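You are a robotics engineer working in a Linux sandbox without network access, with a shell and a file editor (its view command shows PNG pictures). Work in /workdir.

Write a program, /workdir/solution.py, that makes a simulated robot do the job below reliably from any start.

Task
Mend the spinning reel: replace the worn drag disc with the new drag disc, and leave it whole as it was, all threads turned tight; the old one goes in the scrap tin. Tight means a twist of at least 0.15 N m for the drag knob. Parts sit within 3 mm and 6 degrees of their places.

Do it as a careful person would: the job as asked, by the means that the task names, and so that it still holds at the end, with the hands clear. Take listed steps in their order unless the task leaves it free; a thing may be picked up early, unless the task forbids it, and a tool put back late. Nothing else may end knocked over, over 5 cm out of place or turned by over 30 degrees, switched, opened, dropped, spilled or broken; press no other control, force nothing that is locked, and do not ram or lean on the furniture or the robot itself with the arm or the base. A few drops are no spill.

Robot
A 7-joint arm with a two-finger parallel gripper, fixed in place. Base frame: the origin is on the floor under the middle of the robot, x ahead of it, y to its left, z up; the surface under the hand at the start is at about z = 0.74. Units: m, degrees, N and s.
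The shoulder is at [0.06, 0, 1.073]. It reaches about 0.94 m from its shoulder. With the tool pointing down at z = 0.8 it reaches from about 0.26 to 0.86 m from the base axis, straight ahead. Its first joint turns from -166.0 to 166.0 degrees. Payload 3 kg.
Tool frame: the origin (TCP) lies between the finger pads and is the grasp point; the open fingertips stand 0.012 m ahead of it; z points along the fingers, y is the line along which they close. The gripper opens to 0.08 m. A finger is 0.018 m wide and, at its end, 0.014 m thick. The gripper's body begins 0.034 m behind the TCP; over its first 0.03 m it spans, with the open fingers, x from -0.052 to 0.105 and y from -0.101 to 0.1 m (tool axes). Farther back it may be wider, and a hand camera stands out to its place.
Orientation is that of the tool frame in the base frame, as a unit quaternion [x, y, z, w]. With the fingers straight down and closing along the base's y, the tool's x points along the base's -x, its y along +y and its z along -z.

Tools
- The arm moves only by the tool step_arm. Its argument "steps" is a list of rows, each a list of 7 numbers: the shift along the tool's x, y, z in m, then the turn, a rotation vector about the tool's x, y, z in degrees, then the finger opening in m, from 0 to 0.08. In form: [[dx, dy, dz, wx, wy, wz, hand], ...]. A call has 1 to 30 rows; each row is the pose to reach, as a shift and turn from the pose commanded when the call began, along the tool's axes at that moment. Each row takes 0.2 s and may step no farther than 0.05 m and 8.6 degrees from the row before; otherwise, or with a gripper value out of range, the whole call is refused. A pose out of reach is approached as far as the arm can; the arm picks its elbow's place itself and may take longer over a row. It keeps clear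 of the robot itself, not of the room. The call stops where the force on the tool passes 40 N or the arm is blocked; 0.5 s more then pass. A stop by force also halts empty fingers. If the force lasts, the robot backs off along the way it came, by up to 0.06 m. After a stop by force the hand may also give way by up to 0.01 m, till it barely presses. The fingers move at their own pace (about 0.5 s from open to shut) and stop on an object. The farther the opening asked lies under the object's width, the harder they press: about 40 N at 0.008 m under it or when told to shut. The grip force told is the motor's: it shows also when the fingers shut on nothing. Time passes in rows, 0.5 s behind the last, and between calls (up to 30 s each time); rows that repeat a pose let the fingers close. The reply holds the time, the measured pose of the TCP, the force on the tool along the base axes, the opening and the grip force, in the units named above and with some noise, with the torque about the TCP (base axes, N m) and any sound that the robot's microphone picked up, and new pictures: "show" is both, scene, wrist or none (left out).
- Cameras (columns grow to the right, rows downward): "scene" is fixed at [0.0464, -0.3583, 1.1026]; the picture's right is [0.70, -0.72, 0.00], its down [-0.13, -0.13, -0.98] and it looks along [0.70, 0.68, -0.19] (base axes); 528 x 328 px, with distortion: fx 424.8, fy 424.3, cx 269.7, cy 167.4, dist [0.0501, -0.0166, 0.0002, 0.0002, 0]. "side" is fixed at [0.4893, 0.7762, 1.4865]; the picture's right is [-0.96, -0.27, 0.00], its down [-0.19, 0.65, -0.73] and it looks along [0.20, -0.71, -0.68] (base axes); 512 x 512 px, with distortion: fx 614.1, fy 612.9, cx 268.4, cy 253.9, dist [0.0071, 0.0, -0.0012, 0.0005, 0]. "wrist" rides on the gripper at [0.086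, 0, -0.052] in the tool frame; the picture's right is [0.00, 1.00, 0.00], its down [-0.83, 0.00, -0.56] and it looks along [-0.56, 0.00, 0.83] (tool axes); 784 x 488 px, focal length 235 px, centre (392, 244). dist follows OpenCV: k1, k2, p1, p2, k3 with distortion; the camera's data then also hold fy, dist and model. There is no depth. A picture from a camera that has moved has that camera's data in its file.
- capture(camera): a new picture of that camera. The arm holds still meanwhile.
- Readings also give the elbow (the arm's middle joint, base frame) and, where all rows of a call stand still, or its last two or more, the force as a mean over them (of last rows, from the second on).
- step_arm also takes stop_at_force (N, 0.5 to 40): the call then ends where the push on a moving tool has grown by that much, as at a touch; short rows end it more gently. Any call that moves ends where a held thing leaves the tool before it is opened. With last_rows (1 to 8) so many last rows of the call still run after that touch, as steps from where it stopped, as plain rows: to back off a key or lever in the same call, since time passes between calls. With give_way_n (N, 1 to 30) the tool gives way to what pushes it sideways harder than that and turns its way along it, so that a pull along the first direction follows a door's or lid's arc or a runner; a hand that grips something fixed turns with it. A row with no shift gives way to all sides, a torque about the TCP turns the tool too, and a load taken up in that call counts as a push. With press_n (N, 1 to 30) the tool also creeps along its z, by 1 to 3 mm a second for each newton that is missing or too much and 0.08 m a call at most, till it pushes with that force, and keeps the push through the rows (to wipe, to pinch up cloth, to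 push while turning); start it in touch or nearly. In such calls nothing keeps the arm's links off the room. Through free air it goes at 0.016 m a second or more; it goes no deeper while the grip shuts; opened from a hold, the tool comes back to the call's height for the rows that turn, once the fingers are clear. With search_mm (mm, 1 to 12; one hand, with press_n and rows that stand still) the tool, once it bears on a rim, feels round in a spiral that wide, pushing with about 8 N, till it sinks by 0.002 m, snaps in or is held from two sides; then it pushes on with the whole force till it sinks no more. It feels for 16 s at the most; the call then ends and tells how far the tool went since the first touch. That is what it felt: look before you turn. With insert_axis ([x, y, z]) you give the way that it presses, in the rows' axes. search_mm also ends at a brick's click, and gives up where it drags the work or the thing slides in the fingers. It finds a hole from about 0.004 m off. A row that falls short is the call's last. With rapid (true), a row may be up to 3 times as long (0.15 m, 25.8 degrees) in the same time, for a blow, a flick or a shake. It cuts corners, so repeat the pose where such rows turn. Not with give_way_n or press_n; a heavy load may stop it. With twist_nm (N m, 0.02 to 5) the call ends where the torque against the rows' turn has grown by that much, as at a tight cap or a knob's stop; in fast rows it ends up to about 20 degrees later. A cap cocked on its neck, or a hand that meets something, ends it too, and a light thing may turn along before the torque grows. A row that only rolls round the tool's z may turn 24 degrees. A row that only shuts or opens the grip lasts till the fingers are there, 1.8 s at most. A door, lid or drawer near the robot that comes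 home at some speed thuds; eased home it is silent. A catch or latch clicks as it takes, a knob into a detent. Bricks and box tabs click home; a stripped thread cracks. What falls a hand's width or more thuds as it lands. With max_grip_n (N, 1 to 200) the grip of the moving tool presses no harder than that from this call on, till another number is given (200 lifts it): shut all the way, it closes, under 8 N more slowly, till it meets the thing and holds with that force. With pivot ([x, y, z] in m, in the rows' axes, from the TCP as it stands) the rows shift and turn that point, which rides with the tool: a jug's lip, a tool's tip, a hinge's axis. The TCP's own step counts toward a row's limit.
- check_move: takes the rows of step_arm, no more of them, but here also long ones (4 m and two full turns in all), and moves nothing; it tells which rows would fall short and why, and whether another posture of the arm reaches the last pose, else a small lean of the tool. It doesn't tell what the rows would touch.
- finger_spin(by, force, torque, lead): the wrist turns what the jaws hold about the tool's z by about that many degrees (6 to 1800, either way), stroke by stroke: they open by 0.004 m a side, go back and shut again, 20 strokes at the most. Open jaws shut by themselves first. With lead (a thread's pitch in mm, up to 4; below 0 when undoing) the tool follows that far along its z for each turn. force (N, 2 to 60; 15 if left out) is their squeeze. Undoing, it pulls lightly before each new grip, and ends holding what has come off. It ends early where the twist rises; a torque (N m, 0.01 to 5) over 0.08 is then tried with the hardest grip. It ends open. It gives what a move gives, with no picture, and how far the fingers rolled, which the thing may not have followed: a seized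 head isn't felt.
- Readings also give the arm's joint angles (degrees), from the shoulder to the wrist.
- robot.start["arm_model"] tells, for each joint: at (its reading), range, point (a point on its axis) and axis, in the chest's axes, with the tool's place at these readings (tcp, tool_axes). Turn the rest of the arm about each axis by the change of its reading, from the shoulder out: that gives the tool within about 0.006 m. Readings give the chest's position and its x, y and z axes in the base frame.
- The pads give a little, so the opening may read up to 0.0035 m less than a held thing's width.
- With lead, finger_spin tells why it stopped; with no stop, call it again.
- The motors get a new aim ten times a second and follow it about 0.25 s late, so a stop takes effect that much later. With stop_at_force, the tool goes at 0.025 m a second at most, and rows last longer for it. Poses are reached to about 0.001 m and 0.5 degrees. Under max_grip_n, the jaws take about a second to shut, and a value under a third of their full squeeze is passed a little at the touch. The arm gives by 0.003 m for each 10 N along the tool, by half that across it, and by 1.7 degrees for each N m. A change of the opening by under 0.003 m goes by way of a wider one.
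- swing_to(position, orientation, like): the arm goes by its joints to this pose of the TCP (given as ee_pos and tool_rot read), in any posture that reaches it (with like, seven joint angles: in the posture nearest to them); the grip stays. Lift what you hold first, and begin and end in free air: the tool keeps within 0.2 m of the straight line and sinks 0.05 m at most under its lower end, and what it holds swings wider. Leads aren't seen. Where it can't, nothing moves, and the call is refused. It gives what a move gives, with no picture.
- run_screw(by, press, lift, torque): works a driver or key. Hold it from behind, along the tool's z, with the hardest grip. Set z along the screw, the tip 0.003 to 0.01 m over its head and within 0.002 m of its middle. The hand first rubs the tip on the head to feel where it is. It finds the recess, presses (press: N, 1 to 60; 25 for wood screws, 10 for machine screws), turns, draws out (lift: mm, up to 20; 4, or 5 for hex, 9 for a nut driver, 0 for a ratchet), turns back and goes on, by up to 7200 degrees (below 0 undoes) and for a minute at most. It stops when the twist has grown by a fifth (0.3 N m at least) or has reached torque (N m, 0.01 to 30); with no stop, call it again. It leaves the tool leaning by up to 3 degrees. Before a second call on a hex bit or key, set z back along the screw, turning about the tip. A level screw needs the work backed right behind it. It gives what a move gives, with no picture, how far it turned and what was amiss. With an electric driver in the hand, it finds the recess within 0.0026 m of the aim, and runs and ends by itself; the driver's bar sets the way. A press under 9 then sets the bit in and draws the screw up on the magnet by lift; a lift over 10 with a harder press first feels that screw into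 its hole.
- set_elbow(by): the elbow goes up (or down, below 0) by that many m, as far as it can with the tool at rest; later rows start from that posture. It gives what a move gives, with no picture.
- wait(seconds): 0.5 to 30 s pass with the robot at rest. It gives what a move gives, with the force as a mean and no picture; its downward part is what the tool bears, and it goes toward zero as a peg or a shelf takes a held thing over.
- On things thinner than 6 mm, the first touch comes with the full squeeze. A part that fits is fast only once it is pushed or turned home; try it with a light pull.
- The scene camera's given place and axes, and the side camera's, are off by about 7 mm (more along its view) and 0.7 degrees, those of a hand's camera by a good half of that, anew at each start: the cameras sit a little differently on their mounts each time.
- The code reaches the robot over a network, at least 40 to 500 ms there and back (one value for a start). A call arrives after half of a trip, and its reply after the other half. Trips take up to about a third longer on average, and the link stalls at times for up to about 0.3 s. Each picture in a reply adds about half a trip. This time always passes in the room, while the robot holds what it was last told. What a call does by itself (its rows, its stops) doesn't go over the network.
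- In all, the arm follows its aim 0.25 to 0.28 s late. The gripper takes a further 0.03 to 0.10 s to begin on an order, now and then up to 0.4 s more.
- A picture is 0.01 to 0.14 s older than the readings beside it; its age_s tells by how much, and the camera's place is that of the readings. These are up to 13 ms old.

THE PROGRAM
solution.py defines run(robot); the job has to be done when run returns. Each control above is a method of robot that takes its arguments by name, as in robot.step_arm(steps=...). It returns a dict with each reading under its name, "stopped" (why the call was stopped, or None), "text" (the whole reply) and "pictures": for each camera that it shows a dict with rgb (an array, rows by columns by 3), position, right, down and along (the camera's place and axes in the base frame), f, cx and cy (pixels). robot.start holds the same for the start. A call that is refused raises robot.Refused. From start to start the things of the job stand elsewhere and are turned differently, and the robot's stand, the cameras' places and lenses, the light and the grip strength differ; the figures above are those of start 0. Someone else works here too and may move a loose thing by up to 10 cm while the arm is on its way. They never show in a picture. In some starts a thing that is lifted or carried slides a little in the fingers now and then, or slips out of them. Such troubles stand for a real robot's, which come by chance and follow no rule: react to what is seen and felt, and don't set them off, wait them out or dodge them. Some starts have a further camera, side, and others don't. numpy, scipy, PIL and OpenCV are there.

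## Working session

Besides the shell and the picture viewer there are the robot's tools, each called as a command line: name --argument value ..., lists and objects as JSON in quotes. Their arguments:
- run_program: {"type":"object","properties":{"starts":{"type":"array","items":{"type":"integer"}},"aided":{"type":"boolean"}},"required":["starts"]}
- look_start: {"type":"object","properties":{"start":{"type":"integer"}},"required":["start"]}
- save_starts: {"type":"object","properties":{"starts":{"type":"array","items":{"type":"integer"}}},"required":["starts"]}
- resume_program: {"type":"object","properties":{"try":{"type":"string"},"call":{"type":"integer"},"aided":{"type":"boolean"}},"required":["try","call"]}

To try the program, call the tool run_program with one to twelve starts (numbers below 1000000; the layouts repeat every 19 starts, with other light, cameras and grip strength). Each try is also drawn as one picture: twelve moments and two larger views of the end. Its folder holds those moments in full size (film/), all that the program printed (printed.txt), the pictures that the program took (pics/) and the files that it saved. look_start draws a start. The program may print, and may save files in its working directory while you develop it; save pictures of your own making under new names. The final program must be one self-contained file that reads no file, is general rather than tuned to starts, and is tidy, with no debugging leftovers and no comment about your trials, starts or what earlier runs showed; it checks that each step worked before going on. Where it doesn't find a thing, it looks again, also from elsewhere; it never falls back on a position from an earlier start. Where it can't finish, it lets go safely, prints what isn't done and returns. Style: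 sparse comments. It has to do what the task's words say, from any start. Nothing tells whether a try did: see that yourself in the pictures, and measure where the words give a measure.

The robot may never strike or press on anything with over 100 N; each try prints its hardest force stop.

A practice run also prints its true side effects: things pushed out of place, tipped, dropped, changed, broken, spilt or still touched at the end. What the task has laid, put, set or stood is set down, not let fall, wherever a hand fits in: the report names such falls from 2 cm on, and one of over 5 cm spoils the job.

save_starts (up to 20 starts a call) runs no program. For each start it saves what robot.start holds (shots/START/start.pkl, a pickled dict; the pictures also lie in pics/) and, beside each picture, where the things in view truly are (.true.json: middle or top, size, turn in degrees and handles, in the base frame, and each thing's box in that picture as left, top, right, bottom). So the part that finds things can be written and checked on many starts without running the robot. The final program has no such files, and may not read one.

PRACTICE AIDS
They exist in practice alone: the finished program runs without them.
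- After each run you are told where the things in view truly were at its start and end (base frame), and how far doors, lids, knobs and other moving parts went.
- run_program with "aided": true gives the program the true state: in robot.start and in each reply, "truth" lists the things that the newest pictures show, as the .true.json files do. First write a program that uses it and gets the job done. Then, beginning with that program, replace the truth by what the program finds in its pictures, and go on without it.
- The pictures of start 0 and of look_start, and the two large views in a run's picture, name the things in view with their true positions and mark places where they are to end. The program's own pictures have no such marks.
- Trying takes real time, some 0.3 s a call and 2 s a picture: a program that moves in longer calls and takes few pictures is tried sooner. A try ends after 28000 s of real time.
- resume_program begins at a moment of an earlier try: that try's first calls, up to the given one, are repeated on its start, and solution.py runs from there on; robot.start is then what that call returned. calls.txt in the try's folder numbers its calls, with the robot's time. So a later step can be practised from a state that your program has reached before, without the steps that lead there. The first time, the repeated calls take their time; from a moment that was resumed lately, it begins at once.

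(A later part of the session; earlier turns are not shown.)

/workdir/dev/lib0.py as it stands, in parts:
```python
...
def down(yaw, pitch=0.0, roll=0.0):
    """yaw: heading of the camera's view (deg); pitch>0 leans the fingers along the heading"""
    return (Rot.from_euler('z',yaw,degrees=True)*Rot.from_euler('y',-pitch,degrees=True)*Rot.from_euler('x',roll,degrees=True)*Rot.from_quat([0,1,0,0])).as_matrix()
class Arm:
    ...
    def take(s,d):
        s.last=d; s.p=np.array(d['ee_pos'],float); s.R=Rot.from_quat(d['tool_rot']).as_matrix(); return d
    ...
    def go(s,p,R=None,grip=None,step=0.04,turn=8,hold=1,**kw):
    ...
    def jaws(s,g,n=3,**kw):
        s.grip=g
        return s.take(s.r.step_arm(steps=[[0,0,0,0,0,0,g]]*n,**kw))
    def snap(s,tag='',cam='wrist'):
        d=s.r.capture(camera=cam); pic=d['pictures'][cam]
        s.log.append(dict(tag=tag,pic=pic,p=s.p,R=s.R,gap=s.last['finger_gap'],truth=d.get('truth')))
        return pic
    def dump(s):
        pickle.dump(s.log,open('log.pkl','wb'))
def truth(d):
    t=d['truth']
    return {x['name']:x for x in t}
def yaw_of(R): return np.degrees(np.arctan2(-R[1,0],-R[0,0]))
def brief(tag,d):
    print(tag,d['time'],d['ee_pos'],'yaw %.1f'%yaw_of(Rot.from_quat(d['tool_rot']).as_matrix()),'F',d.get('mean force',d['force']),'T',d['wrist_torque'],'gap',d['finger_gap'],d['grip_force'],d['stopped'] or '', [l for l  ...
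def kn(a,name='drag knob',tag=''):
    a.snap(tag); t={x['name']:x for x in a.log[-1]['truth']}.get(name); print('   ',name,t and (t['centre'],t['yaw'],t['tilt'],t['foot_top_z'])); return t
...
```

```bash
cd /workdir/dev; head -6 ../runs/003_start6/calls.txt; cat > e7.py <<'EOF'
def run(robot):
    a=Arm(robot); h=0
    a.take(robot.step_arm(steps=[[0,0,0,0,0,0,0]])); a.grip=0
    for sgn,n in ((1,3),(-1,12),(1,15)):
        out=[]
        for i in range(n):
            d=a.take(robot.step_arm(steps=[[0,0,0,0,0,5*sgn,0]])); out.append('%.0f:%.2f'%(yaw_of(a.R),d['wrist_torque'][2]))
        print(out); kn(a); kn(a,'reel spool')
    for tw in (0.05,0.1,0.15,0.2,0.25,0.3,0.4):
        a.go(a.p,down(-40))
        d=a.take(robot.step_arm(steps=[[0,0,0,0,0,2.5*j,0] for j in range(1,31)],twist_nm=tw)); print(tw,'%.0f:%.2f'%(yaw_of(a.R),d['wrist_torque'][2]),(d['stopped'] or '')[:30]); kn(a,'reel spool')
EOF
cat lib0.py e7.py > ../solution.py
```

```text
1 3.4 s step_arm
2 4.7 s step_arm
3 6.0 s step_arm
4 7.9 s step_arm
5 9.3 s step_arm
6 10.6 s step_arm
```

resume_program --try "003_start6" --call 4 --aided true

```text
start 6: the program ran to its end; ended at 110 s after 58 calls; force stops 0; side effects: drag knob is still touched; picture: runs/009_start6/film.png
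truly, at the start (base frame, m): reel spool middle [0.705, 0.05, 0.869], turned -90.0 degrees; new drag disc middle [0.678, 0.224, 0.756], turned -144.0 degrees; drag knob middle [0.705, 0.05, 0.913], turned -90.0 degrees; worn drag disc middle [0.705, 0.05, 0.896], turned -90.0 degrees; scrap tin top [0.68, -0.11, 0.754], turned -90.0 degrees
truly, at the end (base frame, m): reel spool middle [0.705, 0.05, 0.869], turned -91.0 degrees; new drag disc middle [0.678, 0.224, 0.756], turned -144.0 degrees; drag knob middle [0.705, 0.05, 0.913], turned -113.0 degrees; worn drag disc middle [0.705, 0.05, 0.896], turned -92.0 degrees; scrap tin top [0.68, -0.11, 0.754], turned -90.0 degrees; spinning reel middle [0.728, 0.059, 0.83], turned -90.0 degrees; reel board middle [0.72, 0.05, 0.748], turned -90.0 degrees; scrap tin middle [0.68, -0.11, 0.759], turned -90.0 degrees; spinning reel leaflet middle [0.973, 0.038, 0.873], turned -89.0 degrees
['-95:0.14', '-99:0.22', '-104:0.26']
    drag knob ([0.705, 0.05, 0.913], -104.0, 0, [0.902, 0.924])
    reel spool ([0.705, 0.05, 0.869], -90.0, 0, [0.849, 0.89])
['-100:-0.21', '-95:-0.14', '-90:-0.10', '-85:-0.04', '-80:-0.07', '-75:-0.05', '-70:-0.06', '-65:-0.03', '-60:-0.02', '-55:-0.03', '-50:-0.01', '-45:0.01']
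    drag knob ([0.705, 0.05, 0.913], -45.0, 0, [0.902, 0.924])
    reel spool ([0.705, 0.05, 0.869], -90.0, 0, [0.849, 0.89])
['-50:-0.01', '-55:0.00', '-60:-0.02', '-65:0.04', '-70:0.03', '-75:-0.07', '-80:0.04', '-85:0.14', '-90:0.15', '-95:0.15', '-100:0.26', '-105:0.22', '-109:0.22', '-114:0.39', '-119:0.49']
    drag knob ([0.705, 0.05, 0.913], -119.0, 0, [0.902, 0.924])
    reel spool ([0.705, 0.05, 0.869], -90.0, 0, [0.849, 0.89])
0.05 -68:-0.05 stopped in row 12: the torque 
    reel spool ([0.705, 0.05, 0.869], -90.0, 0, [0.849, 0.89])
0.1 -79:-0.10 stopped in row 17: the torque 
    reel spool ([0.705, 0.05, 0.869], -90.0, 0, [0.849, 0.89])
0.15 -87:-0.02 stopped in row 19: the torque 
    reel spool ([0.705, 0.05, 0.869], -90.0, 0, [0.849, 0.89])
0.2 -98:-0.13 stopped in row 24: the torque 
    reel spool ([0.705, 0.05, 0.869], -91.0, 0, [0.849, 0.89])
0.25 -103:-0.02 stopped in row 26: the torque 
    reel spool ([0.705, 0.05, 0.869], -91.0, 0, [0.849, 0.89])
0.3 -107:-0.14 stopped in row 28: the torque 
    reel spool ([0.705, 0.05, 0.869], -91.0, 0, [0.849, 0.89])
0.4 -114:-0.04 stopped in row 30: the torque 
    reel spool ([0.705, 0.05, 0.869], -91.0, 0, [0.849, 0.89])
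```

```bash
cd /workdir/dev; cat > e8.py <<'EOF'
def run(robot):
    a=Arm(robot); h=0
    a.take(robot.step_arm(steps=[[0,0,0,0,0,0,0]])); a.grip=0
    k=np.array([0.705,0.05,0]); Y=150
    a.go(k+up*0.936,down(Y),hold=2); a.go(k+up*0.936,down(Y),hold=2); kn(a,tag='above')
    d=a.go(k+up*0.92,step=0.001,stop_at_force=3); brief('ins',d); kn(a,tag='on')
    for i in range(16):
        slow=i>=11
        if slow:
            for q in range(3):
                d=a.take(robot.step_arm(steps=[[0,0,0,0,0,2*j,0] for j in range(1,31)],twist_nm=0.15))
                if d['stopped']: break
        else:
            d=a.take(robot.step_arm(steps=[[0,0,0.00004*j,0,0,18*j,0] for j in range(1,11)]+[[0,0,0.0004,0,0,180,0]]*2,twist_nm=0.15,**({'press_n':4} if i<1 else {})))
        print(i,a.p,'%.1f'%yaw_of(a.R),d['wrist_torque'][2],(d['stopped'] or '')[:30])
        if d['stopped']: break
        d=a.jaws(0.05,3)
        d=a.take(robot.step_arm(steps=[[0,0,0,0,0,-22.5*j,0.05] for j in range(1,9)]))
        a.go([0.705,0.05,a.p[2]],down(Y))
        d=a.jaws(0,4)
    kn(a)
    a.dump()
EOF
cat lib0.py e8.py > ../solution.py
```

```text
(no output)
```

resume_program --try "006_start6" --call 210 --aided true

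```text
start 6: the program ran to its end; ended at 449 s after 70 calls; force stops 0; side effects: drag knob is still touched; picture: runs/010_start6/film.png
truly, at the start (base frame, m): reel spool middle [0.705, 0.05, 0.869], turned -90.0 degrees; new drag disc middle [0.678, 0.224, 0.756], turned -144.0 degrees; drag knob middle [0.705, 0.05, 0.913], turned -90.0 degrees; worn drag disc middle [0.705, 0.05, 0.896], turned -90.0 degrees; scrap tin top [0.68, -0.11, 0.754], turned -90.0 degrees
truly, at the end (base frame, m): reel spool middle [0.705, 0.05, 0.869], turned -90.0 degrees; new drag disc middle [0.705, 0.05, 0.896], turned -144.0 degrees; drag knob middle [0.705, 0.05, 0.913], turned 147.0 degrees; worn drag disc middle [0.679, -0.109, 0.76], turned -90.0 degrees; scrap tin top [0.681, -0.11, 0.754], turned -90.0 degrees; spinning reel middle [0.728, 0.059, 0.83], turned -89.0 degrees; reel board middle [0.721, 0.05, 0.748], turned -90.0 degrees; scrap tin middle [0.681, -0.11, 0.759], turned -90.0 degrees; spinning reel leaflet middle [0.973, 0.038, 0.873], turned -89.0 degrees
    drag knob ([0.705, 0.051, 0.926], 150.0, 2, [0.914, 0.937])
ins 303.3 [0.7051, 0.05, 0.9287] yaw 150.3 F [1.1, -0.2, -0.2] T [-0.23, 0.01, 0.03] gap 0.0111 41.8 stopped in row 10: the force on the tool changed by as much as was asked; the commanded pose now lies on the row's line, as far along as the tool got ["stopped in row 10: the force on the tool changed by as much as was asked; the commanded pose now lies on the row's line, as far along as the tool got"]
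    drag knob ([0.705, 0.05, 0.918], 150.0, 0, [0.907, 0.929])
0 [0.7045 0.0504 0.9281] -29.9 0.01 
1 [0.7046 0.0502 0.927 ] -30.3 -0.01 
2 [0.7045 0.0502 0.9266] -30.1 0.0 
3 [0.7036 0.0505 0.9265] -30.2 0.02 
4 [0.7037 0.0506 0.9268] -30.4 0.01 
5 [0.7054 0.0498 0.9257] -30.9 -0.02 
6 [0.7039 0.0521 0.9262] -30.3 0.04 
7 [0.7049 0.0509 0.9248] -30.5 0.01 
8 [0.7048 0.0505 0.9238] -30.7 -0.01 
9 [0.705  0.05   0.9238] -30.3 0.01 
10 [0.7049 0.0504 0.924 ] -30.1 0.0 
11 [0.7042 0.0502 0.9233] -30.4 0.12 
12 [0.7053 0.0498 0.9236] 146.3 -0.07 stopped in row 3: the torque g
    drag knob ([0.705, 0.05, 0.913], 147.0, 0, [0.902, 0.924])
```

```bash
cd /workdir/dev; cat > e9.py <<'EOF'
def run(robot):
    a=Arm(robot); h=0
    a.take(robot.step_arm(steps=[[0,0,0,0,0,0,0]])); a.grip=0
    k=np.array([0.705,0.05,0])
    np.set_printoptions(precision=1,suppress=True)
    print([ (np.array(a.take(robot.wait(seconds=1))['ee_pos'])-k)[:2]*1000 for i in range(6)])
    Z0,Z1=(0.924,0.899) if a.last['finger_gap']>0.02 else (0.937,0.922)
    R=down(round(yaw_of(a.R)/90)*90)
    for off in ([1,0],[-1,0],[0,1.5],[-1.5,0],[2,0],[0,-2],[3,0]):
        t=k+np.array([*off,0])/1000
        e=[]
        for j in range(3):
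            a.go(t+up*Z0,R); e.append((a.p-t-up*Z0)*1000)
        d=a.go(t+up*Z1,R,step=0.001,stop_at_force=4)
        print(off,*e,'->',(a.p-k)*1000,d['force'])
        if off[0]==3 and a.p[2]>Z1+0.009:
            d=a.take(robot.step_arm(steps=[[0,0,0,0,0,0,0]]*5,press_n=8,search_mm=4)); brief('search',d); kn(a,'reel spool')
        a.go(a.p*[1,1,0]+up*Z0,step=0.004)
    kn(a,'reel spool'); kn(a,'new drag disc'); kn(a); print(a.p)
EOF
cat lib0.py e9.py > ../solution.py
```

```text
(no output)
```

resume_program --try "005_start6" --call 190 --aided true

```text
start 6: the program ran to its end; ended at 333 s after 47 calls; force stops 0; side effects: drag disc is still touched; picture: runs/011_start6/film.png
truly, at the start (base frame, m): reel spool middle [0.705, 0.05, 0.869], turned -90.0 degrees; new drag disc middle [0.678, 0.224, 0.756], turned -144.0 degrees; drag knob middle [0.705, 0.05, 0.913], turned -90.0 degrees; worn drag disc middle [0.705, 0.05, 0.896], turned -90.0 degrees; scrap tin top [0.68, -0.11, 0.754], turned -90.0 degrees
truly, at the end (base frame, m): reel spool middle [0.705, 0.05, 0.869], turned -90.0 degrees; new drag disc middle [0.705, 0.049, 0.916], turned -144.0 degrees; drag knob middle [0.559, 0.051, 0.751], turned 0.0 degrees; worn drag disc middle [0.679, -0.109, 0.76], turned -90.0 degrees; scrap tin top [0.68, -0.11, 0.754], turned -90.0 degrees; spinning reel middle [0.728, 0.058, 0.83], turned -90.0 degrees; reel board middle [0.72, 0.05, 0.748], turned -90.0 degrees; scrap tin middle [0.68, -0.11, 0.759], turned -90.0 degrees; spinning reel leaflet middle [0.973, 0.038, 0.873], turned -89.0 degrees
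[array([ 0.1, -0.7]), array([ 0.1, -0.7]), array([ 0.1, -0.7]), array([ 0.1, -0.7]), array([ 0.1, -0.7]), array([ 0.1, -0.7])]
[1, 0] [-0.6  0.1 -0.6] [0.3 0.1 0.4] [ 0.  -0.2  0.4] -> [  0.5  -0.2 921.9] [-0.7, -0.3, 1.0]
[-1, 0] [ 0.5 -0.1  0.1] [-1.   0.7  0.3] [0.2 0.1 0.1] -> [ -0.7  -0.7 904.2] [-0.4, 0.4, 0.9]
[0, 1.5] [-0.1  0.6  0. ] [ 0.  -0.6 -0.3] [-0.1  0.5  0.7] -> [  0.1   1.2 922.2] [-0.5, -1.5, 1.2]
[-1.5, 0] [ 0.2 -0.6  0.4] [ 0.1 -0.5  0.2] [-0.2  0.9 -0.2] -> [ -1.3  -0.2 916.2] [0.5, -0.6, -0.1]
[2, 0] [-0.5 -0.1  0.5] [ 0.3  0.6 -0.4] [-0.3 -0.6 -0.5] -> [  1.4  -0.5 923. ] [0.1, 0.2, 0.4]
[0, -2] [-0.6 -0.7  0.3] [ 0.3 -0.1 -0.2] [-0.1  0.3 -0.1] -> [  0.   -1.2 922.1] [-0.6, 1.6, 1.4]
[3, 0] [-0.1  0.   0.4] [-0.4  0.5  0.3] [0.1 0.4 0.1] -> [  3.1   0.3 923.6] [-0.2, -0.8, 0.0]
search 329.9 [0.7051, 0.0496, 0.904] yaw 0.2 F [-1.06, 0.34, 5.28] T [0.01, 0.04, 0.0] gap 0.026 41.7 stopped in row 5: it sank and bears again, or is held from two sides; the commanded pose is now the measured one ['the tool went since the first touch: [-0.003, -0.0007, -0.0193]', 'stopped in row 5: it sank and bears again, or is held from two sides; the commanded pose is now the measured one']
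    reel spool ([0.705, 0.05, 0.869], -90.0, 0, [0.849, 0.89])
    reel spool ([0.705, 0.05, 0.869], -90.0, 0, [0.849, 0.89])
    new drag disc ([0.705, 0.049, 0.916], -144.0, 0, [0.91, 0.922])
    drag knob ([0.559, 0.051, 0.751], 0.0, 0, [0.74, 0.762])
[0.7 0.  0.9]
```

resume_program --try "006_start6" --call 210 --aided true

```text
start 6: the program ran to its end; ended at 363 s after 47 calls; force stops 1, the hardest at 40 N; side effects: drag knob is still touched; picture: runs/012_start6/film.png
truly, at the start (base frame, m): reel spool middle [0.705, 0.05, 0.869], turned -90.0 degrees; new drag disc middle [0.678, 0.224, 0.756], turned -144.0 degrees; drag knob middle [0.705, 0.05, 0.913], turned -90.0 degrees; worn drag disc middle [0.705, 0.05, 0.896], turned -90.0 degrees; scrap tin top [0.68, -0.11, 0.754], turned -90.0 degrees
truly, at the end (base frame, m): reel spool middle [0.705, 0.051, 0.869], turned -90.0 degrees; new drag disc middle [0.704, 0.051, 0.896], turned -151.0 degrees; drag knob middle [0.705, 0.052, 0.926], turned 90.0 degrees; worn drag disc middle [0.679, -0.109, 0.76], turned -90.0 degrees; scrap tin top [0.68, -0.11, 0.754], turned -90.0 degrees; spinning reel middle [0.727, 0.06, 0.83], turned -89.0 degrees; reel board middle [0.72, 0.05, 0.748], turned -90.0 degrees; scrap tin middle [0.68, -0.11, 0.759], turned -90.0 degrees; spinning reel leaflet middle [0.973, 0.038, 0.873], turned -89.0 degrees
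[array([-0.4, -0.4]), array([-0.4, -0.4]), array([-0.4, -0.3]), array([-0.4, -0.3]), array([-0.4, -0.4]), array([-0.4, -0.4])]
[1, 0] [ 0.7  0.5 -0.1] [-0.7 -0.1 -0.4] [ 0.   0.5 -0.4] -> [  0.3  -0.7 928.5] [-0.4, -0.5, 0.9]
[-1, 0] [ 1.  -0.3 -0.1] [-0.2  0.7 -0.1] [ 0.1 -0.5 -0.1] -> [  0.1  -0.4 928.6] [5.0, 0.4, -2.4]
[0, 1.5] [ 0.1 -0.4 -0.3] [ 0.1 -0.4 -0.4] [-0.4  0.4  0.5] -> [  0.2   1.4 930.4] [0.5, -0.6, -0.1]
[-1.5, 0] [ 0.1 -0.1 -0.8] [-0.1  0.3  0.5] [0.  0.3 0.5] -> [ -0.8   0.6 928.8] [2.5, 0.9, -0.1]
[2, 0] [-0.4  0.1  0.1] [-0.6  0.2  0.1] [ 1.1 -0.3  0.1] -> [  2.7  -0.3 931.6] [0.2, -0.2, 1.6]
[0, -2] [0.1 0.2 0.3] [0.2 0.1 0.2] [0.2 0.1 0.3] -> [  0.5  -2.1 931.3] [0.2, -0.2, 0.6]
[3, 0] [0.4 0.1 0. ] [ 0.5 -0.1  0. ] [ 0.3 -0.1  0. ] -> [  2.5  -0.2 931.6] [-0.1, 0.2, 0.8]
search 360.6 [0.7042, 0.0509, 0.9289] yaw 90.0 F [-0.45, -0.15, 7.37] T [0.03, -0.1, -0.02] gap 0.011 41.8 stopped in row 5: the force on the tool passed its limit at 40 N (the readings are from after the stop); the commanded pose is now the measured one ['the tool went since the first touch: [-0.0035, 0.0009, -0.0026]', 'stops so far: 1, the hardest at 40 N', 'stopped in row 5: the force on the tool passed its limit at 40 N (the readings are from after the stop); the commanded pose is now the measured one']
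    reel spool ([0.705, 0.051, 0.869], -90.0, 0, [0.849, 0.89])
    reel spool ([0.705, 0.051, 0.869], -90.0, 0, [0.849, 0.89])
    new drag disc ([0.704, 0.051, 0.896], -151.0, 0, [0.89, 0.902])
    drag knob ([0.705, 0.052, 0.926], 90.0, 0, [0.914, 0.937])
[0.7 0.1 0.9]
```

```bash
cd /workdir/dev; cat > e10.py <<'EOF'
def run(robot):
    a=Arm(robot); h=0
    a.take(robot.step_arm(steps=[[0,0,0,0,0,0,0]])); a.grip=0
    np.set_printoptions(precision=1,suppress=True,linewidth=200)
    a.go(a.p+up*0.02,down(0))
    c=a.p.copy(); R=down(0)
    def seq(name,moves,n=1,**kw):
        nonlocal c
        E=[]
        for m in moves:
            m=np.array(m)/1000
            d=a.take(robot.step_arm(steps=[[*(m*(j+1)/n),0,0,0,0] for j in range(n)],**kw)); c=c+R@m; E.append((a.p-c)*1000)
        E=np.array(E); print(name); print(E.T)
    seq('z2',[[0,0,-2]]*6+[[0,0,2]]*6)
    seq('z0.3',[[0,0,-.3]]*6+[[0,0,.3]]*6)
    seq('x0.2',[[.2,0,0]]*6+[[-.2,0,0]]*6)
    seq('x0.4',[[.4,0,0]]*6+[[-.4,0,0]]*6)
    seq('x0.6',[[.6,0,0]]*6+[[-.6,0,0]]*6)
    seq('z4 in 10 rows',[[0,0,-4]]*5+[[0,0,4]]*5,10)
    seq('z4 in 10 rows, stop',[[0,0,-4]]*5+[[0,0,4]]*5,10,stop_at_force=4)
EOF
cat lib0.py e10.py > ../solution.py
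```

```text
(no output)
```

resume_program --try "005_start6" --call 190

```text
start 6: the program ran to its end; ended at 378 s after 82 calls; force stops 0; side effects: drag disc is still touched; picture: runs/013_start6/film.png
truly, at the start (base frame, m): reel spool middle [0.705, 0.05, 0.869], turned -90.0 degrees; new drag disc middle [0.678, 0.224, 0.756], turned -144.0 degrees; drag knob middle [0.705, 0.05, 0.913], turned -90.0 degrees; worn drag disc middle [0.705, 0.05, 0.896], turned -90.0 degrees; scrap tin top [0.68, -0.11, 0.754], turned -90.0 degrees
truly, at the end (base frame, m): reel spool middle [0.705, 0.05, 0.869], turned -90.0 degrees; new drag disc middle [0.704, 0.05, 0.939], turned -144.0 degrees; drag knob middle [0.559, 0.051, 0.751], turned 0.0 degrees; worn drag disc middle [0.679, -0.109, 0.76], turned -90.0 degrees; scrap tin top [0.68, -0.11, 0.754], turned -90.0 degrees; spinning reel middle [0.728, 0.058, 0.83], turned -90.0 degrees; reel board middle [0.72, 0.05, 0.748], turned -90.0 degrees; scrap tin middle [0.68, -0.11, 0.759], turned -90.0 degrees; spinning reel leaflet middle [0.973, 0.038, 0.873], turned -89.0 degrees
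z2
[[-0.1  0.1 -0.2  0.4  0.9  0.8 -0.3 -0.2 -0.2 -0.3  0.1 -0.2]
 [-0.1  0.   0.1  0.2  0.4  0.3 -0.1  0.1  0.1  0.2  0.   0.3]
 [ 0.4  0.2  0.3  0.5  0.7  0.9  0.4  0.3  0.3  0.1  0.9  0.7]]
z0.3
[[-0.2 -0.2 -0.2 -0.1 -0.1 -0.1 -0.1 -0.1 -0.1 -0.1 -0.2 -0.2]
 [ 0.3  0.3  0.3  0.1  0.1  0.1  0.1  0.1  0.1  0.1  0.1  0.1]
 [ 0.6  0.3  0.   0.7  0.3  0.   0.3  0.6  0.9  1.2  0.5  1. ]]
x0.2
[[ 0.   0.2  0.4  0.   0.1  0.3  0.1 -0.1 -0.3  0.2  0.1 -0.2]
 [ 0.1  0.1  0.1  0.1 -0.2 -0.1 -0.2 -0.1 -0.1  0.2  0.1  0.1]
 [ 1.   1.   1.   0.6  0.8  0.8  0.8  0.8  0.8  0.6  0.8  0.7]]
x0.4
[[ 0.2  0.6 -0.1  0.3  0.7 -0.  -0.4  0.4  0.1 -0.3  0.1 -0.2]
 [ 0.1  0.1  0.8  0.7  0.7  0.6  0.6  0.8 -0.5 -0.4  0.2  0.1]
 [ 0.7  0.7  0.9  0.7  0.8  0.6  0.5  0.5  0.2  0.2  0.4  0.6]]
x0.6
[[ 0.3  0.2 -0.3  0.3 -0.6  0.1 -0.5  0.2  0.3 -0.3  0.6  0. ]
 [ 0.1 -0.4  0.4  0.4  0.1  0.1  0.1  0.5  0.8  0.7  0.2  0.3]
 [ 0.5  0.3  1.3  1.3  1.1  1.1  1.1  1.1  1.2  1.2  1.   1.2]]
z4 in 10 rows
[[ 0.1 -0.2 -0.1  0.1  0.2  0.  -0.1 -0.2 -0.3 -0.1]
 [ 0.2  0.4  0.2  0.5  0.3  0.6  0.3  0.3  0.3  0.3]
 [ 1.2  1.   0.7  0.8  1.3  0.9  1.2  0.6  1.3  0.9]]
z4 in 10 rows, stop
[[ 0.  -0.1 -0.1 -0.1  0.1  0.2 -0.1 -0.2  0.  -0.2]
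 [ 0.3  0.5  0.4  0.5  0.6  0.8  0.8  0.6  0.9  0.5]
 [ 1.   0.7  0.6  0.7  0.9  1.2  0.5  1.1  0.6  1.3]]
```

```bash
cd /workdir/dev; cat > e11.py <<'EOF'
def tr(a,name,tag=''):
    a.snap(tag); t={x['name']:x for x in a.log[-1]['truth']}.get(name)
    if t is None:
        for c in ('scene','side'):
            try:
                a.snap('fixed',c); t={x['name']:x for x in a.log[-1]['truth']}.get(name)
            except Exception: pass
            if t: break
    return t
def inhand(a,name,tag):
    t=tr(a,name,tag)
    if t: print('   ',tag,name,'t=%.0f'%a.last['time'],np.round(a.R.T@(np.array(t['centre'])-a.p)*1000),'tilt',t['tilt'],'gap',a.last['finger_gap'], t['centre'] if a.last['finger_gap']<0.005 else '')
    else: print('   ',tag,name,'unseen')
class Lost(Exception): pass
def carry(a,name,p,R=None,**kw):
    d=a.go(p,R,**kw)
    if d['stopped']: brief('STOP',d)
    inhand(a,name,'held')
    if a.last['finger_gap']<0.005:
        a.take(a.r.wait(seconds=2)); print('LOST',name,'at',a.p,tr(a,name,'lost')); raise Lost()
def run(robot):
    a=Arm(robot)
    try: job(a,robot)
    except Lost:
        a.go(a.p*[1,1,0]+up*1.03,grip=0.08); a.snap('after')
    finally: a.dump()
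def job(a,robot):
    T=truth(robot.start)
    k=np.array(T['drag knob']['centre'])*[1,1,0]; h=T['drag knob']['yaw']+90
    fw=np.array([np.cos(np.radians(h)),np.sin(np.radians(h)),0]); lf=np.cross([0,0,1],fw)
    a.go(k-fw*0.06+up*1.05,down(h)); a.snap('v0')
    a.go(k+up*0.96,down(h+90)); a.snap('v1')
    a.go(k+up*0.96,down(h)); a.snap('v2')
    a.go(k+up*0.96,down(h-90)); t=tr(a,'drag knob','v3')
    if np.linalg.norm(np.array(t['centre'])*[1,1,0]-k)>0.002: print('REEL MOVED',t); return
    g=k+up*0.9245
    for i in range(14):
        a.go(g,down(h-90),grip=0.045)
        if i==0: a.snap('knobpre')
        d=a.jaws(0,4)
        if i in(0,13): a.snap('knobref')
        d=a.take(robot.step_arm(steps=[[0,0,-0.00004*j,0,0,-18*j,0] for j in range(1,11)]))
        if i==12: break
        d=a.take(robot.step_arm(steps=[[0,0,0,0,0,0,0.045]]*2+[[0,0,0,0,0,22.5*j,0.045] for j in range(1,9)])); g[2]+=0.0004
    a.grip=0; N='drag knob'
    carry(a,N,a.p+up*0.012,step=0.004); carry(a,N,k+up*0.96,down(h))
    n=np.array(tr(a,'new drag disc')['centre'])
    park=k-fw*0.17-lf*0.09*np.sign((n-k)@lf)
    carry(a,N,park+up*0.96); carry(a,N,park+up*0.775)
    a.go(park+up*0.755,stop_at_force=3,step=0.002); a.jaws(0.045); a.go(a.p+up*0.04); a.snap('knobdown'); a.go(park+up*0.96)
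    N='worn drag disc'
    a.go(k+up*0.96,down(h),grip=0.05); t=tr(a,N,'worn')
    if np.linalg.norm(np.array(t['centre'])*[1,1,0]-k)>0.002: print('REEL MOVED',t); return
    a.go(k+up*0.93); a.snap('worn'); a.go(k+up*0.9035,step=0.005); a.jaws(0,4); a.snap('wornref')
    carry(a,N,a.p+up*0.025,step=0.004); carry(a,N,k+up*0.96)
    def tin(): 
        t=tr(a,'scrap tin','tin'); return np.array(t.get('top',t.get('centre')))*[1,1,0]
    t=tin(); carry(a,N,t+up*0.96); t2=tin()
    if np.linalg.norm(t2-t)>0.002: print('TIN MOVED',t,t2); t=t2; carry(a,N,t+up*0.96)
    tinyaw=h+(90 if abs((t-k)@lf)<0.175 else 0)*np.sign((t-k)@lf)*-1
    carry(a,N,t+up*0.96,down(tinyaw)); carry(a,N,t+up*0.80); t2=tin()
    if np.linalg.norm(t2-t)>0.002: print('TIN MOVED late',t,t2); return
    a.go(t+up*0.76,stop_at_force=3,step=0.002); a.jaws(0.037); a.go(a.p+up*0.05); a.snap('intin'); a.go(t+up*0.96); a.snap('intin')
    N='new drag disc'
    for tries in range(3):
        t=tr(a,N); n=np.array(t['centre']); rel=n-k; near=np.hypot(*rel[:2])<0.14
        yaw=np.degrees(np.arctan2(-rel[1],-rel[0])) if near else h
        if near and abs(yaw-h)>100: yaw=h
        pitch=18 if np.hypot(*rel[:2])<0.1 else 0
        R=down(yaw,pitch); g=n+up*0.0075
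        a.go(g-R[:,2]*0.2,R,grip=0.045); t=tr(a,N,'newhigh')
        if np.linalg.norm(t['centre']-n)>0.002: print('NEW MOVED high',n,t); continue
        a.go(g-R[:,2]*0.04,R); t=tr(a,N,'newlow')
        if np.linalg.norm(t['centre']-n)>0.002: print('NEW MOVED low',n,t); a.go(g-R[:,2]*0.2); continue
        d=a.go(g,R,step=0.005,stop_at_force=5); t=tr(a,N,'newpre')
        if d['stopped']: brief('descent',d)
        if np.linalg.norm(t['centre']-n)>0.002: print('NEW MOVED pre',n,t); a.go(g-R[:,2]*0.2); continue
        break
    a.jaws(0,4); inhand(a,N,'held')
    carry(a,N,g-R[:,2]*0.03); carry(a,N,g-R[:,2]*0.2); carry(a,N,k+up*0.96,down(h,pitch)); carry(a,N,k+up*0.925,step=0.005)
    t=tr(a,N); off=(np.array(t['centre'])-k)*[1,1,0]
    a.go(a.p-off); a.go(a.p-up*0.026,step=0.001,stop_at_force=4)
    if a.p[2]>0.907: brief('search',a.take(robot.step_arm(steps=[[0,0,0,0,0,0,0]]*5,press_n=6,search_mm=4,insert_axis=[float(x) for x in a.R.T@-up])))
    a.jaws(0.045); a.go(k+up*0.93,step=0.01); print(tr(a,N,'seated')); a.go(k+up*0.96,down(h)); a.snap('seated')
    N='drag knob'
    for tries in range(3):
        t=tr(a,N); n=np.array(t['centre']); yaw=h+(t['yaw']-h+90)%180-90
        R=down(yaw); g=n+up*0.0115
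        a.go(g+up*0.2,R,grip=0.04); t=tr(a,N,'knobhigh')
        if np.linalg.norm(t['centre']-n)>0.002: print('KNOB MOVED high',n,t); continue
        a.go(g+up*0.04,R); t=tr(a,N,'knoblow')
        if np.linalg.norm(t['centre']-n)>0.002: print('KNOB MOVED low',n,t); a.go(g+up*0.2); continue
        d=a.go(g,R,step=0.005,stop_at_force=5); t=tr(a,N,'knobpre')
        if np.linalg.norm(t['centre']-n)>0.002: print('KNOB MOVED pre',n,t); a.go(g+up*0.2); continue
        break
    a.jaws(0,4); inhand(a,N,'held')
    carry(a,N,g+up*0.03); carry(a,N,g+up*0.2); carry(a,N,k+up*0.96,down(h+106)); carry(a,N,k+up*0.937,step=0.005)
    a.go(a.p-up*0.012,step=0.001,stop_at_force=4); inhand(a,N,'on'); a.jaws(0.045); a.go(k+up*0.96); a.snap('knobon')
EOF
cat lib0.py e11.py > ../solution.py
```

```text
(no output)
```

run_program --starts '[0,1,2,3,4,7]' --aided true

```text
start 0: the program ran to its end; ended at 186 s after 118 calls; force stops 0; side effects: none; picture: runs/014_start0/film.png
truly, at the start (base frame, m): reel spool middle [0.705, 0.15, 0.869], turned -90.0 degrees; new drag disc middle [0.655, 0.391, 0.746], turned -12.0 degrees; drag knob middle [0.705, 0.15, 0.913], turned -90.0 degrees; worn drag disc middle [0.705, 0.15, 0.896], turned -90.0 degrees; scrap tin top [0.68, -0.01, 0.754], turned -90.0 degrees
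truly, at the end (base frame, m): reel spool middle [0.705, 0.15, 0.869], turned -90.0 degrees; new drag disc middle [0.659, 0.405, 0.753], turned 65.0 degrees; drag knob middle [0.534, 0.061, 0.751], turned 0.0 degrees; worn drag disc middle [0.678, -0.009, 0.76], turned -2.0 degrees; scrap tin top [0.68, -0.01, 0.754], turned -90.0 degrees; spinning reel middle [0.728, 0.159, 0.83], turned -90.0 degrees; reel board middle [0.72, 0.15, 0.748], turned -90.0 degrees
    held drag knob t=123 [ 1.  1. 11.] tilt 1 gap 0.0113 
    held drag knob t=126 [ 1. -0. 10.] tilt 1 gap 0.0113 
    held drag knob t=129 [ 1.  1. 11.] tilt 0 gap 0.0113 
    held drag knob t=131 [ 1.  0. 11.] tilt 0 gap 0.0112 
    held worn drag disc t=148 [ 1. -0.  9.] tilt 0 gap 0.0269 
    held worn drag disc t=149 [ 1. -1.  9.] tilt 0 gap 0.0269 
    held worn drag disc t=151 [0. 1. 9.] tilt 0 gap 0.0269 
    held worn drag disc t=155 [ 1. -0.  8.] tilt 0 gap 0.0269 
    held worn drag disc t=157 [ 1. -1.  9.] tilt 1 gap 0.0269 
descent 175.4 [0.654, 0.3906, 0.7622] yaw -0.0 F [-0.5, -0.1, 1.7] T [-0.05, 0.03, -0.01] gap 0.045 0.1 stopped in row 9: the force on the tool changed by as much as was asked; the commanded pose now lies on the row's line, as far along as the tool got ["stopped in row 9: the force on the tool changed by as much as was asked; the commanded pose now lies on the row's line, as far along as the tool got"]
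    held new drag disc t=177 [ 2. -0. 17.] tilt 0 gap 0.0257 
    held new drag disc t=179 [ 3.  0. 16.] tilt 0 gap 0.0257 
STOP 180.2 [0.6541, 0.3913, 0.8382] yaw -0.0 F [1.0, 0.1, 2.5] T [-0.06, 0.06, -0.02] gap 0.0 30.0 stopped in row 3: the held thing left the tool; the commanded pose is now the measured one ['stopped in row 3: the held thing left the tool; the commanded pose is now the measured one']
    held new drag disc t=180 [-5. 12. 85.] tilt 90 gap 0.0 [0.66, 0.405, 0.753]
LOST new drag disc at [0.6525 0.3903 0.8338] {'name': 'new drag disc', 'centre': [0.659, 0.405, 0.753], 'size': [0.028, 0.027, 0.012], 'yaw': 65.0, 'tilt': 90, 'foot_top_z': [0.736, 0.771]}

start 1: the program ran to its end; ended at 208 s after 148 calls; force stops 0; side effects: none; picture: runs/014_start1/film.png
truly, at the start (base frame, m): reel spool middle [0.705, 0.2, 0.869], turned -90.0 degrees; new drag disc middle [0.617, 0.314, 0.756], turned 70.0 degrees; drag knob middle [0.705, 0.2, 0.913], turned -90.0 degrees; worn drag disc middle [0.705, 0.2, 0.896], turned -90.0 degrees; scrap tin top [0.785, 0.354, 0.754], turned -47.0 degrees
truly, at the end (base frame, m): reel spool middle [0.705, 0.199, 0.869], turned -90.0 degrees; new drag disc middle [0.705, 0.2, 0.896], turned 73.0 degrees; drag knob middle [0.705, 0.2, 0.918], turned 106.0 degrees; worn drag disc middle [0.784, 0.352, 0.76], turned -139.0 degrees; scrap tin top [0.785, 0.354, 0.754], turned -47.0 degrees; spinning reel middle [0.728, 0.208, 0.83], turned -90.0 degrees; reel board middle [0.72, 0.2, 0.748], turned -90.0 degrees; scrap tin middle [0.785, 0.354, 0.759], turned -47.0 degrees; spinning reel leaflet middle [0.988, 0.183, 0.873], turned -84.0 degrees
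    held drag knob t=120 [ 0. -0. 11.] tilt 1 gap 0.0113 
    held drag knob t=123 [-0.  0. 11.] tilt 1 gap 0.0113 
    held drag knob t=126 [ 0. -0. 11.] tilt 1 gap 0.0113 
    held drag knob t=128 [ 0.  0. 11.] tilt 1 gap 0.0113 
    held worn drag disc t=144 [-1.  0.  7.] tilt 0 gap 0.0273 
    held worn drag disc t=145 [-1. -0.  7.] tilt 0 gap 0.0273 
    held worn drag disc t=147 [-1. -0.  8.] tilt 0 gap 0.0273 
    held worn drag disc t=149 [-1.  1.  7.] tilt 0 gap 0.0273 
    held worn drag disc t=151 [-1. -0.  7.] tilt 0 gap 0.0273 
    held new drag disc t=167 [-2. -0.  8.] tilt 0 gap 0.0263 
    held new drag disc t=168 [-2.  1.  8.] tilt 0 gap 0.0263 
    held new drag disc t=170 [-2.  1.  8.] tilt 0 gap 0.0263 
    held new drag disc t=172 [-2. -0.  8.] tilt 0 gap 0.0263 
    held new drag disc t=174 [-1. -1.  8.] tilt 0 gap 0.0263 
{'name': 'new drag disc', 'centre': [0.705, 0.201, 0.896], 'size': [0.028, 0.027, 0.012], 'yaw': 72.0, 'tilt': 0, 'foot_top_z': [0.89, 0.902]}
    held drag knob t=194 [ 3. -0. 14.] tilt 1 gap 0.0111 
    held drag knob t=195 [ 3. -1. 14.] tilt 1 gap 0.0111 
    held drag knob t=197 [ 3. -0. 14.] tilt 1 gap 0.0111 
    held drag knob t=200 [ 3. -0. 14.] tilt 1 gap 0.0111 
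    held drag knob t=202 [ 3. -0. 13.] tilt 1 gap 0.0111 
    on drag knob t=205 [ 2.  0. 13.] tilt 0 gap 0.0111

start 2: the program ran to its end; ended at 223 s after 148 calls; force stops 0; side effects: none; picture: runs/014_start2/film.png
truly, at the start (base frame, m): reel spool middle [0.605, 0.463, 0.869], turned -45.0 degrees; new drag disc middle [0.438, 0.545, 0.756], turned 15.0 degrees; drag knob middle [0.605, 0.463, 0.913], turned -45.0 degrees; worn drag disc middle [0.605, 0.463, 0.896], turned -45.0 degrees; scrap tin top [0.7, 0.332, 0.754], turned -45.0 degrees
truly, at the end (base frame, m): reel spool middle [0.604, 0.463, 0.869], turned -45.0 degrees; new drag disc middle [0.605, 0.463, 0.896], turned 13.0 degrees; drag knob middle [0.605, 0.463, 0.918], turned 151.0 degrees; worn drag disc middle [0.7, 0.333, 0.76], turned 47.0 degrees; scrap tin top [0.7, 0.333, 0.754], turned -45.0 degrees; spinning reel middle [0.615, 0.486, 0.83], turned -45.0 degrees; reel board middle [0.615, 0.474, 0.748], turned -45.0 degrees; scrap tin middle [0.7, 0.333, 0.759], turned -45.0 degrees; spinning reel leaflet middle [0.769, 0.668, 0.873], turned -50.0 degrees
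    held drag knob t=124 [-1.  0. 11.] tilt 0 gap 0.0112 
    held drag knob t=127 [-1.  0. 12.] tilt 0 gap 0.0112 
    held drag knob t=130 [-0. -0. 12.] tilt 0 gap 0.0112 
    held drag knob t=132 [-1.  0. 14.] tilt 0 gap 0.0112 
    held worn drag disc t=149 [-0.  1.  8.] tilt 1 gap 0.0272 
    held worn drag disc t=150 [-0.  0.  9.] tilt 1 gap 0.0272 
    held worn drag disc t=152 [-0.  0.  9.] tilt 1 gap 0.0272 
    held worn drag disc t=156 [0. 0. 8.] tilt 1 gap 0.0272 
    held worn drag disc t=158 [ 0. -0.  8.] tilt 1 gap 0.0272 
    held new drag disc t=179 [0. 0. 8.] tilt 0 gap 0.0264 
    held new drag disc t=180 [0. 0. 9.] tilt 0 gap 0.0264 
    held new drag disc t=182 [0. 1. 9.] tilt 0 gap 0.0264 
    held new drag disc t=185 [0. 0. 8.] tilt 0 gap 0.0264 
    held new drag disc t=187 [-0. -0.  8.] tilt 0 gap 0.0264 
{'name': 'new drag disc', 'centre': [0.605, 0.463, 0.896], 'size': [0.028, 0.027, 0.012], 'yaw': 14.0, 'tilt': 0, 'foot_top_z': [0.89, 0.902]}
    held drag knob t=208 [ 1.  0. 10.] tilt 0 gap 0.0114 
    held drag knob t=209 [ 2.  0. 10.] tilt 0 gap 0.0114 
    held drag knob t=211 [ 1. -0. 10.] tilt 0 gap 0.0114 
    held drag knob t=215 [ 1. -0. 10.] tilt 0 gap 0.0114 
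    held drag knob t=218 [ 1.  0. 12.] tilt 1 gap 0.0114 
    on drag knob t=220 [ 2.  0. 12.] tilt 0 gap 0.0113

start 3: the program ran to its end; ended at 250 s after 149 calls; force stops 0; side effects: none; picture: runs/014_start3/film.png
truly, at the start (base frame, m): reel spool middle [0.705, 0.15, 0.869], turned -90.0 degrees; new drag disc middle [0.723, 0.336, 0.756], turned 151.0 degrees; drag knob middle [0.705, 0.15, 0.913], turned -90.0 degrees; worn drag disc middle [0.705, 0.15, 0.896], turned -90.0 degrees; scrap tin top [0.68, -0.01, 0.754], turned -90.0 degrees; scrap tin middle [0.68, -0.01, 0.759], turned -90.0 degrees
truly, at the end (base frame, m): reel spool middle [0.705, 0.149, 0.869], turned -89.0 degrees; new drag disc middle [0.704, 0.15, 0.896], turned 143.0 degrees; drag knob middle [0.704, 0.15, 0.918], turned 106.0 degrees; worn drag disc middle [0.68, -0.012, 0.76], turned -2.0 degrees; scrap tin top [0.681, -0.01, 0.754], turned -90.0 degrees; spinning reel middle [0.727, 0.159, 0.83], turned -89.0 degrees; reel board middle [0.721, 0.15, 0.748], turned -90.0 degrees; scrap tin middle [0.681, -0.01, 0.759], turned -90.0 degrees; spinning reel leaflet middle [0.981, 0.133, 0.873], turned -91.0 degrees
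    held drag knob t=131 [ 1. -1. 11.] tilt 0 gap 0.0109 
    held drag knob t=135 [ 0. -0. 11.] tilt 0 gap 0.0109 
    held drag knob t=137 [ 1.  0. 11.] tilt 0 gap 0.0109 
    held drag knob t=140 [ 1. -0. 11.] tilt 0 gap 0.0109 
    held worn drag disc t=158 [1. 0. 6.] tilt 0 gap 0.0276 
    held worn drag disc t=160 [1. 0. 7.] tilt 0 gap 0.0276 
    held worn drag disc t=163 [0. 0. 7.] tilt 0 gap 0.0276 
    held worn drag disc t=167 [ 1. -0.  7.] tilt 0 gap 0.0276 
    held worn drag disc t=169 [1. 0. 7.] tilt 0 gap 0.0276 
    held new drag disc t=191 [-2. -0. 10.] tilt 0 gap 0.0263 
    held new drag disc t=193 [-2. -0. 10.] tilt 0 gap 0.0263 
    held new drag disc t=195 [-2. -0. 10.] tilt 0 gap 0.0263 
    held new drag disc t=198 [-2. -0. 10.] tilt 0 gap 0.0263 
    held new drag disc t=200 [-2.  0. 10.] tilt 3 gap 0.0266 
search 219.6 [0.7024, 0.1505, 0.9057] yaw -1.1 F [0.07, 0.51, 5.25] T [-0.04, 0.0, -0.01] gap 0.0265 26.0 stopped in row 5: it sank and bears again, or is held from two sides; the commanded pose is now the measured one ['the tool went since the first touch: [-0.0006, 0.0011, -0.0007]', 'stopped in row 5: it sank and bears again, or is held from two sides; the commanded pose is now the measured one']
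{'name': 'new drag disc', 'centre': [0.704, 0.15, 0.896], 'size': [0.028, 0.027, 0.012], 'yaw': 143.0, 'tilt': 0, 'foot_top_z': [0.89, 0.902]}
    held drag knob t=234 [ 0.  1. 14.] tilt 1 gap 0.0111 
    held drag knob t=236 [ 1.  0. 14.] tilt 1 gap 0.0111 
    held drag knob t=238 [ 1.  1. 15.] tilt 0 gap 0.0111 
    held drag knob t=242 [ 0. -0. 19.] tilt 1 gap 0.011 
    held drag knob t=245 [ 0.  0. 19.] tilt 0 gap 0.011 
    on drag knob t=247 [ 0.  0. 19.] tilt 0 gap 0.011

start 4: the program ran to its end; ended at 206 s after 149 calls; force stops 0; side effects: none; picture: runs/014_start4/film.png
truly, at the start (base frame, m): reel spool middle [0.392, 0.605, 0.869], turned -45.0 degrees; new drag disc middle [0.308, 0.569, 0.756], turned -100.0 degrees; drag knob middle [0.392, 0.605, 0.913], turned -45.0 degrees; worn drag disc middle [0.392, 0.605, 0.896], turned -45.0 degrees; scrap tin top [0.488, 0.474, 0.754], turned -45.0 degrees; scrap tin middle [0.488, 0.474, 0.759], turned -45.0 degrees
truly, at the end (base frame, m): reel spool middle [0.391, 0.604, 0.869], turned -45.0 degrees; new drag disc middle [0.391, 0.605, 0.896], turned -79.0 degrees; drag knob middle [0.637, 0.561, 0.751], turned -47.0 degrees; worn drag disc middle [0.49, 0.473, 0.76], turned 42.0 degrees; scrap tin top [0.489, 0.474, 0.754], turned -45.0 degrees; spinning reel middle [0.401, 0.627, 0.83], turned -45.0 degrees; reel board middle [0.404, 0.615, 0.748], turned -45.0 degrees; scrap tin middle [0.489, 0.474, 0.759], turned -45.0 degrees; spinning reel leaflet middle [0.581, 0.801, 0.873], turned -36.0 degrees
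    held drag knob t=119 [ 0.  1. 11.] tilt 0 gap 0.0107 
    held drag knob t=122 [-0.  0. 11.] tilt 0 gap 0.0107 
    held drag knob t=124 [ 1.  0. 11.] tilt 0 gap 0.0107 
    held drag knob t=126 [ 0.  0. 14.] tilt 0 gap 0.0107 
    held worn drag disc t=141 [ 1. -0.  7.] tilt 0 gap 0.027 
    held worn drag disc t=142 [ 2. -0.  7.] tilt 0 gap 0.027 
    held worn drag disc t=144 [2. 0. 7.] tilt 0 gap 0.027 
    held worn drag disc t=147 [2. 0. 7.] tilt 0 gap 0.027 
    held worn drag disc t=149 [1. 0. 7.] tilt 0 gap 0.027 
    held new drag disc t=168 [1. 0. 9.] tilt 0 gap 0.0269 
    held new drag disc t=169 [ 1. -0.  9.] tilt 0 gap 0.0269 
    held new drag disc t=171 [1. 1. 8.] tilt 0 gap 0.0269 
    held new drag disc t=172 [1. 0. 8.] tilt 0 gap 0.0269 
    held new drag disc t=174 [ 1. -1.  9.] tilt 0 gap 0.0269 
search 180.8 [0.3896, 0.6035, 0.9044] yaw 44.6 F [-0.28, -0.89, 2.19] T [0.03, 0.0, 0.01] gap 0.0269 40.1 stopped in row 5: it sank and bears again, or is held from two sides; the commanded pose is now the measured one ['the tool went since the first touch: [-0.0003, -0.0004, -0.0175]', 'stopped in row 5: it sank and bears again, or is held from two sides; the commanded pose is now the measured one']
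{'name': 'new drag disc', 'centre': [0.391, 0.605, 0.896], 'size': [0.028, 0.027, 0.012], 'yaw': -79.0, 'tilt': 0, 'foot_top_z': [0.89, 0.902]}
    held drag knob t=193 [ 2. -0. 12.] tilt 0 gap 0.0108 
    held drag knob t=194 [ 1.  0. 12.] tilt 0 gap 0.0108 
    held drag knob t=196 [ 1. -0. 11.] tilt 0 gap 0.0108 
    held drag knob t=200 [ 1. -0. 12.] tilt 0 gap 0.0108 
    held drag knob t=201 [ 1.  1. 11.] tilt 0 gap 0.0108 
    on drag knob t=204 [ 1. -1. 12.] tilt 0 gap 0.0108

start 7: the program ran to its end; ended at 232 s after 155 calls; force stops 0; side effects: none; picture: runs/014_start7/film.png
truly, at the start (base frame, m): reel spool middle [0.675, 0.322, 0.869], turned -45.0 degrees; new drag disc middle [0.519, 0.331, 0.752], turned 8.0 degrees; drag knob middle [0.675, 0.322, 0.913], turned -45.0 degrees; worn drag disc middle [0.675, 0.322, 0.896], turned -45.0 degrees; scrap tin top [0.771, 0.191, 0.754], turned -45.0 degrees
truly, at the end (base frame, m): reel spool middle [0.676, 0.322, 0.869], turned -45.0 degrees; new drag disc middle [0.675, 0.322, 0.896], turned 8.0 degrees; drag knob middle [0.675, 0.322, 0.918], turned 151.0 degrees; worn drag disc middle [0.772, 0.191, 0.76], turned 43.0 degrees; scrap tin top [0.771, 0.191, 0.754], turned -45.0 degrees; spinning reel middle [0.685, 0.344, 0.83], turned -45.0 degrees; reel board middle [0.686, 0.333, 0.748], turned -45.0 degrees; scrap tin middle [0.771, 0.191, 0.759], turned -45.0 degrees; spinning reel leaflet middle [0.9, 0.514, 0.873], turned -47.0 degrees
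    held drag knob t=124 [ 0. -0. 11.] tilt 1 gap 0.0112 
    held drag knob t=127 [ 1.  0. 11.] tilt 0 gap 0.0112 
    held drag knob t=130 [ 0.  1. 11.] tilt 0 gap 0.0112 
    held drag knob t=132 [ 0. -0. 11.] tilt 0 gap 0.0113 
    held worn drag disc t=149 [2. 0. 8.] tilt 0 gap 0.0274 
    held worn drag disc t=151 [1. 0. 8.] tilt 0 gap 0.0274 
    held worn drag disc t=153 [2. 0. 8.] tilt 0 gap 0.0274 
    held worn drag disc t=157 [ 2. -0.  8.] tilt 0 gap 0.0274 
    held worn drag disc t=159 [ 2. -0.  7.] tilt 0 gap 0.0274 
    held new drag disc t=179 [-2.  0.  8.] tilt 29 gap 0.0261 
    held new drag disc t=181 [-1. -0.  8.] tilt 29 gap 0.0261 
    held new drag disc t=183 [-2. -0.  8.] tilt 29 gap 0.0261 
    held new drag disc t=185 [-1.  0.  8.] tilt 28 gap 0.0261 
    held new drag disc t=188 [-2.  0.  8.] tilt 28 gap 0.0261 
search 197.1 [0.6726, 0.32, 0.9169] yaw 44.9 F [-1.34, -1.74, 4.99] T [-0.01, 0.02, -0.01] gap 0.0261 25.9 stopped in row 5: it sank and bears again, or is held from two sides; the commanded pose is now the measured one ['the tool went since the first touch: [-0.002, -0.0007, -0.0084]', 'stopped in row 5: it sank and bears again, or is held from two sides; the commanded pose is now the measured one']
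{'name': 'new drag disc', 'centre': [0.674, 0.322, 0.896], 'size': [0.028, 0.027, 0.012], 'yaw': 9.0, 'tilt': 0, 'foot_top_z': [0.89, 0.902]}
KNOB MOVED low [0.619 0.137 0.751] {'name': 'drag knob', 'centre': [0.573, 0.203, 0.751], 'size': [0.034, 0.032, 0.022], 'yaw': 38.0, 'tilt': 0, 'foot_top_z': [0.74, 0.762]}
    held drag knob t=216 [ 2. -0. 13.] tilt 0 gap 0.0111 
    held drag knob t=218 [ 2.  0. 13.] tilt 0 gap 0.0111 
    held drag knob t=220 [ 2.  0. 12.] tilt 0 gap 0.0111 
    held drag knob t=224 [ 2.  0. 13.] tilt 0 gap 0.0113 
    held drag knob t=226 [ 2.  0. 13.] tilt 0 gap 0.0113 
    on drag knob t=229 [ 1. -0. 13.] tilt 0 gap 0.0113
```

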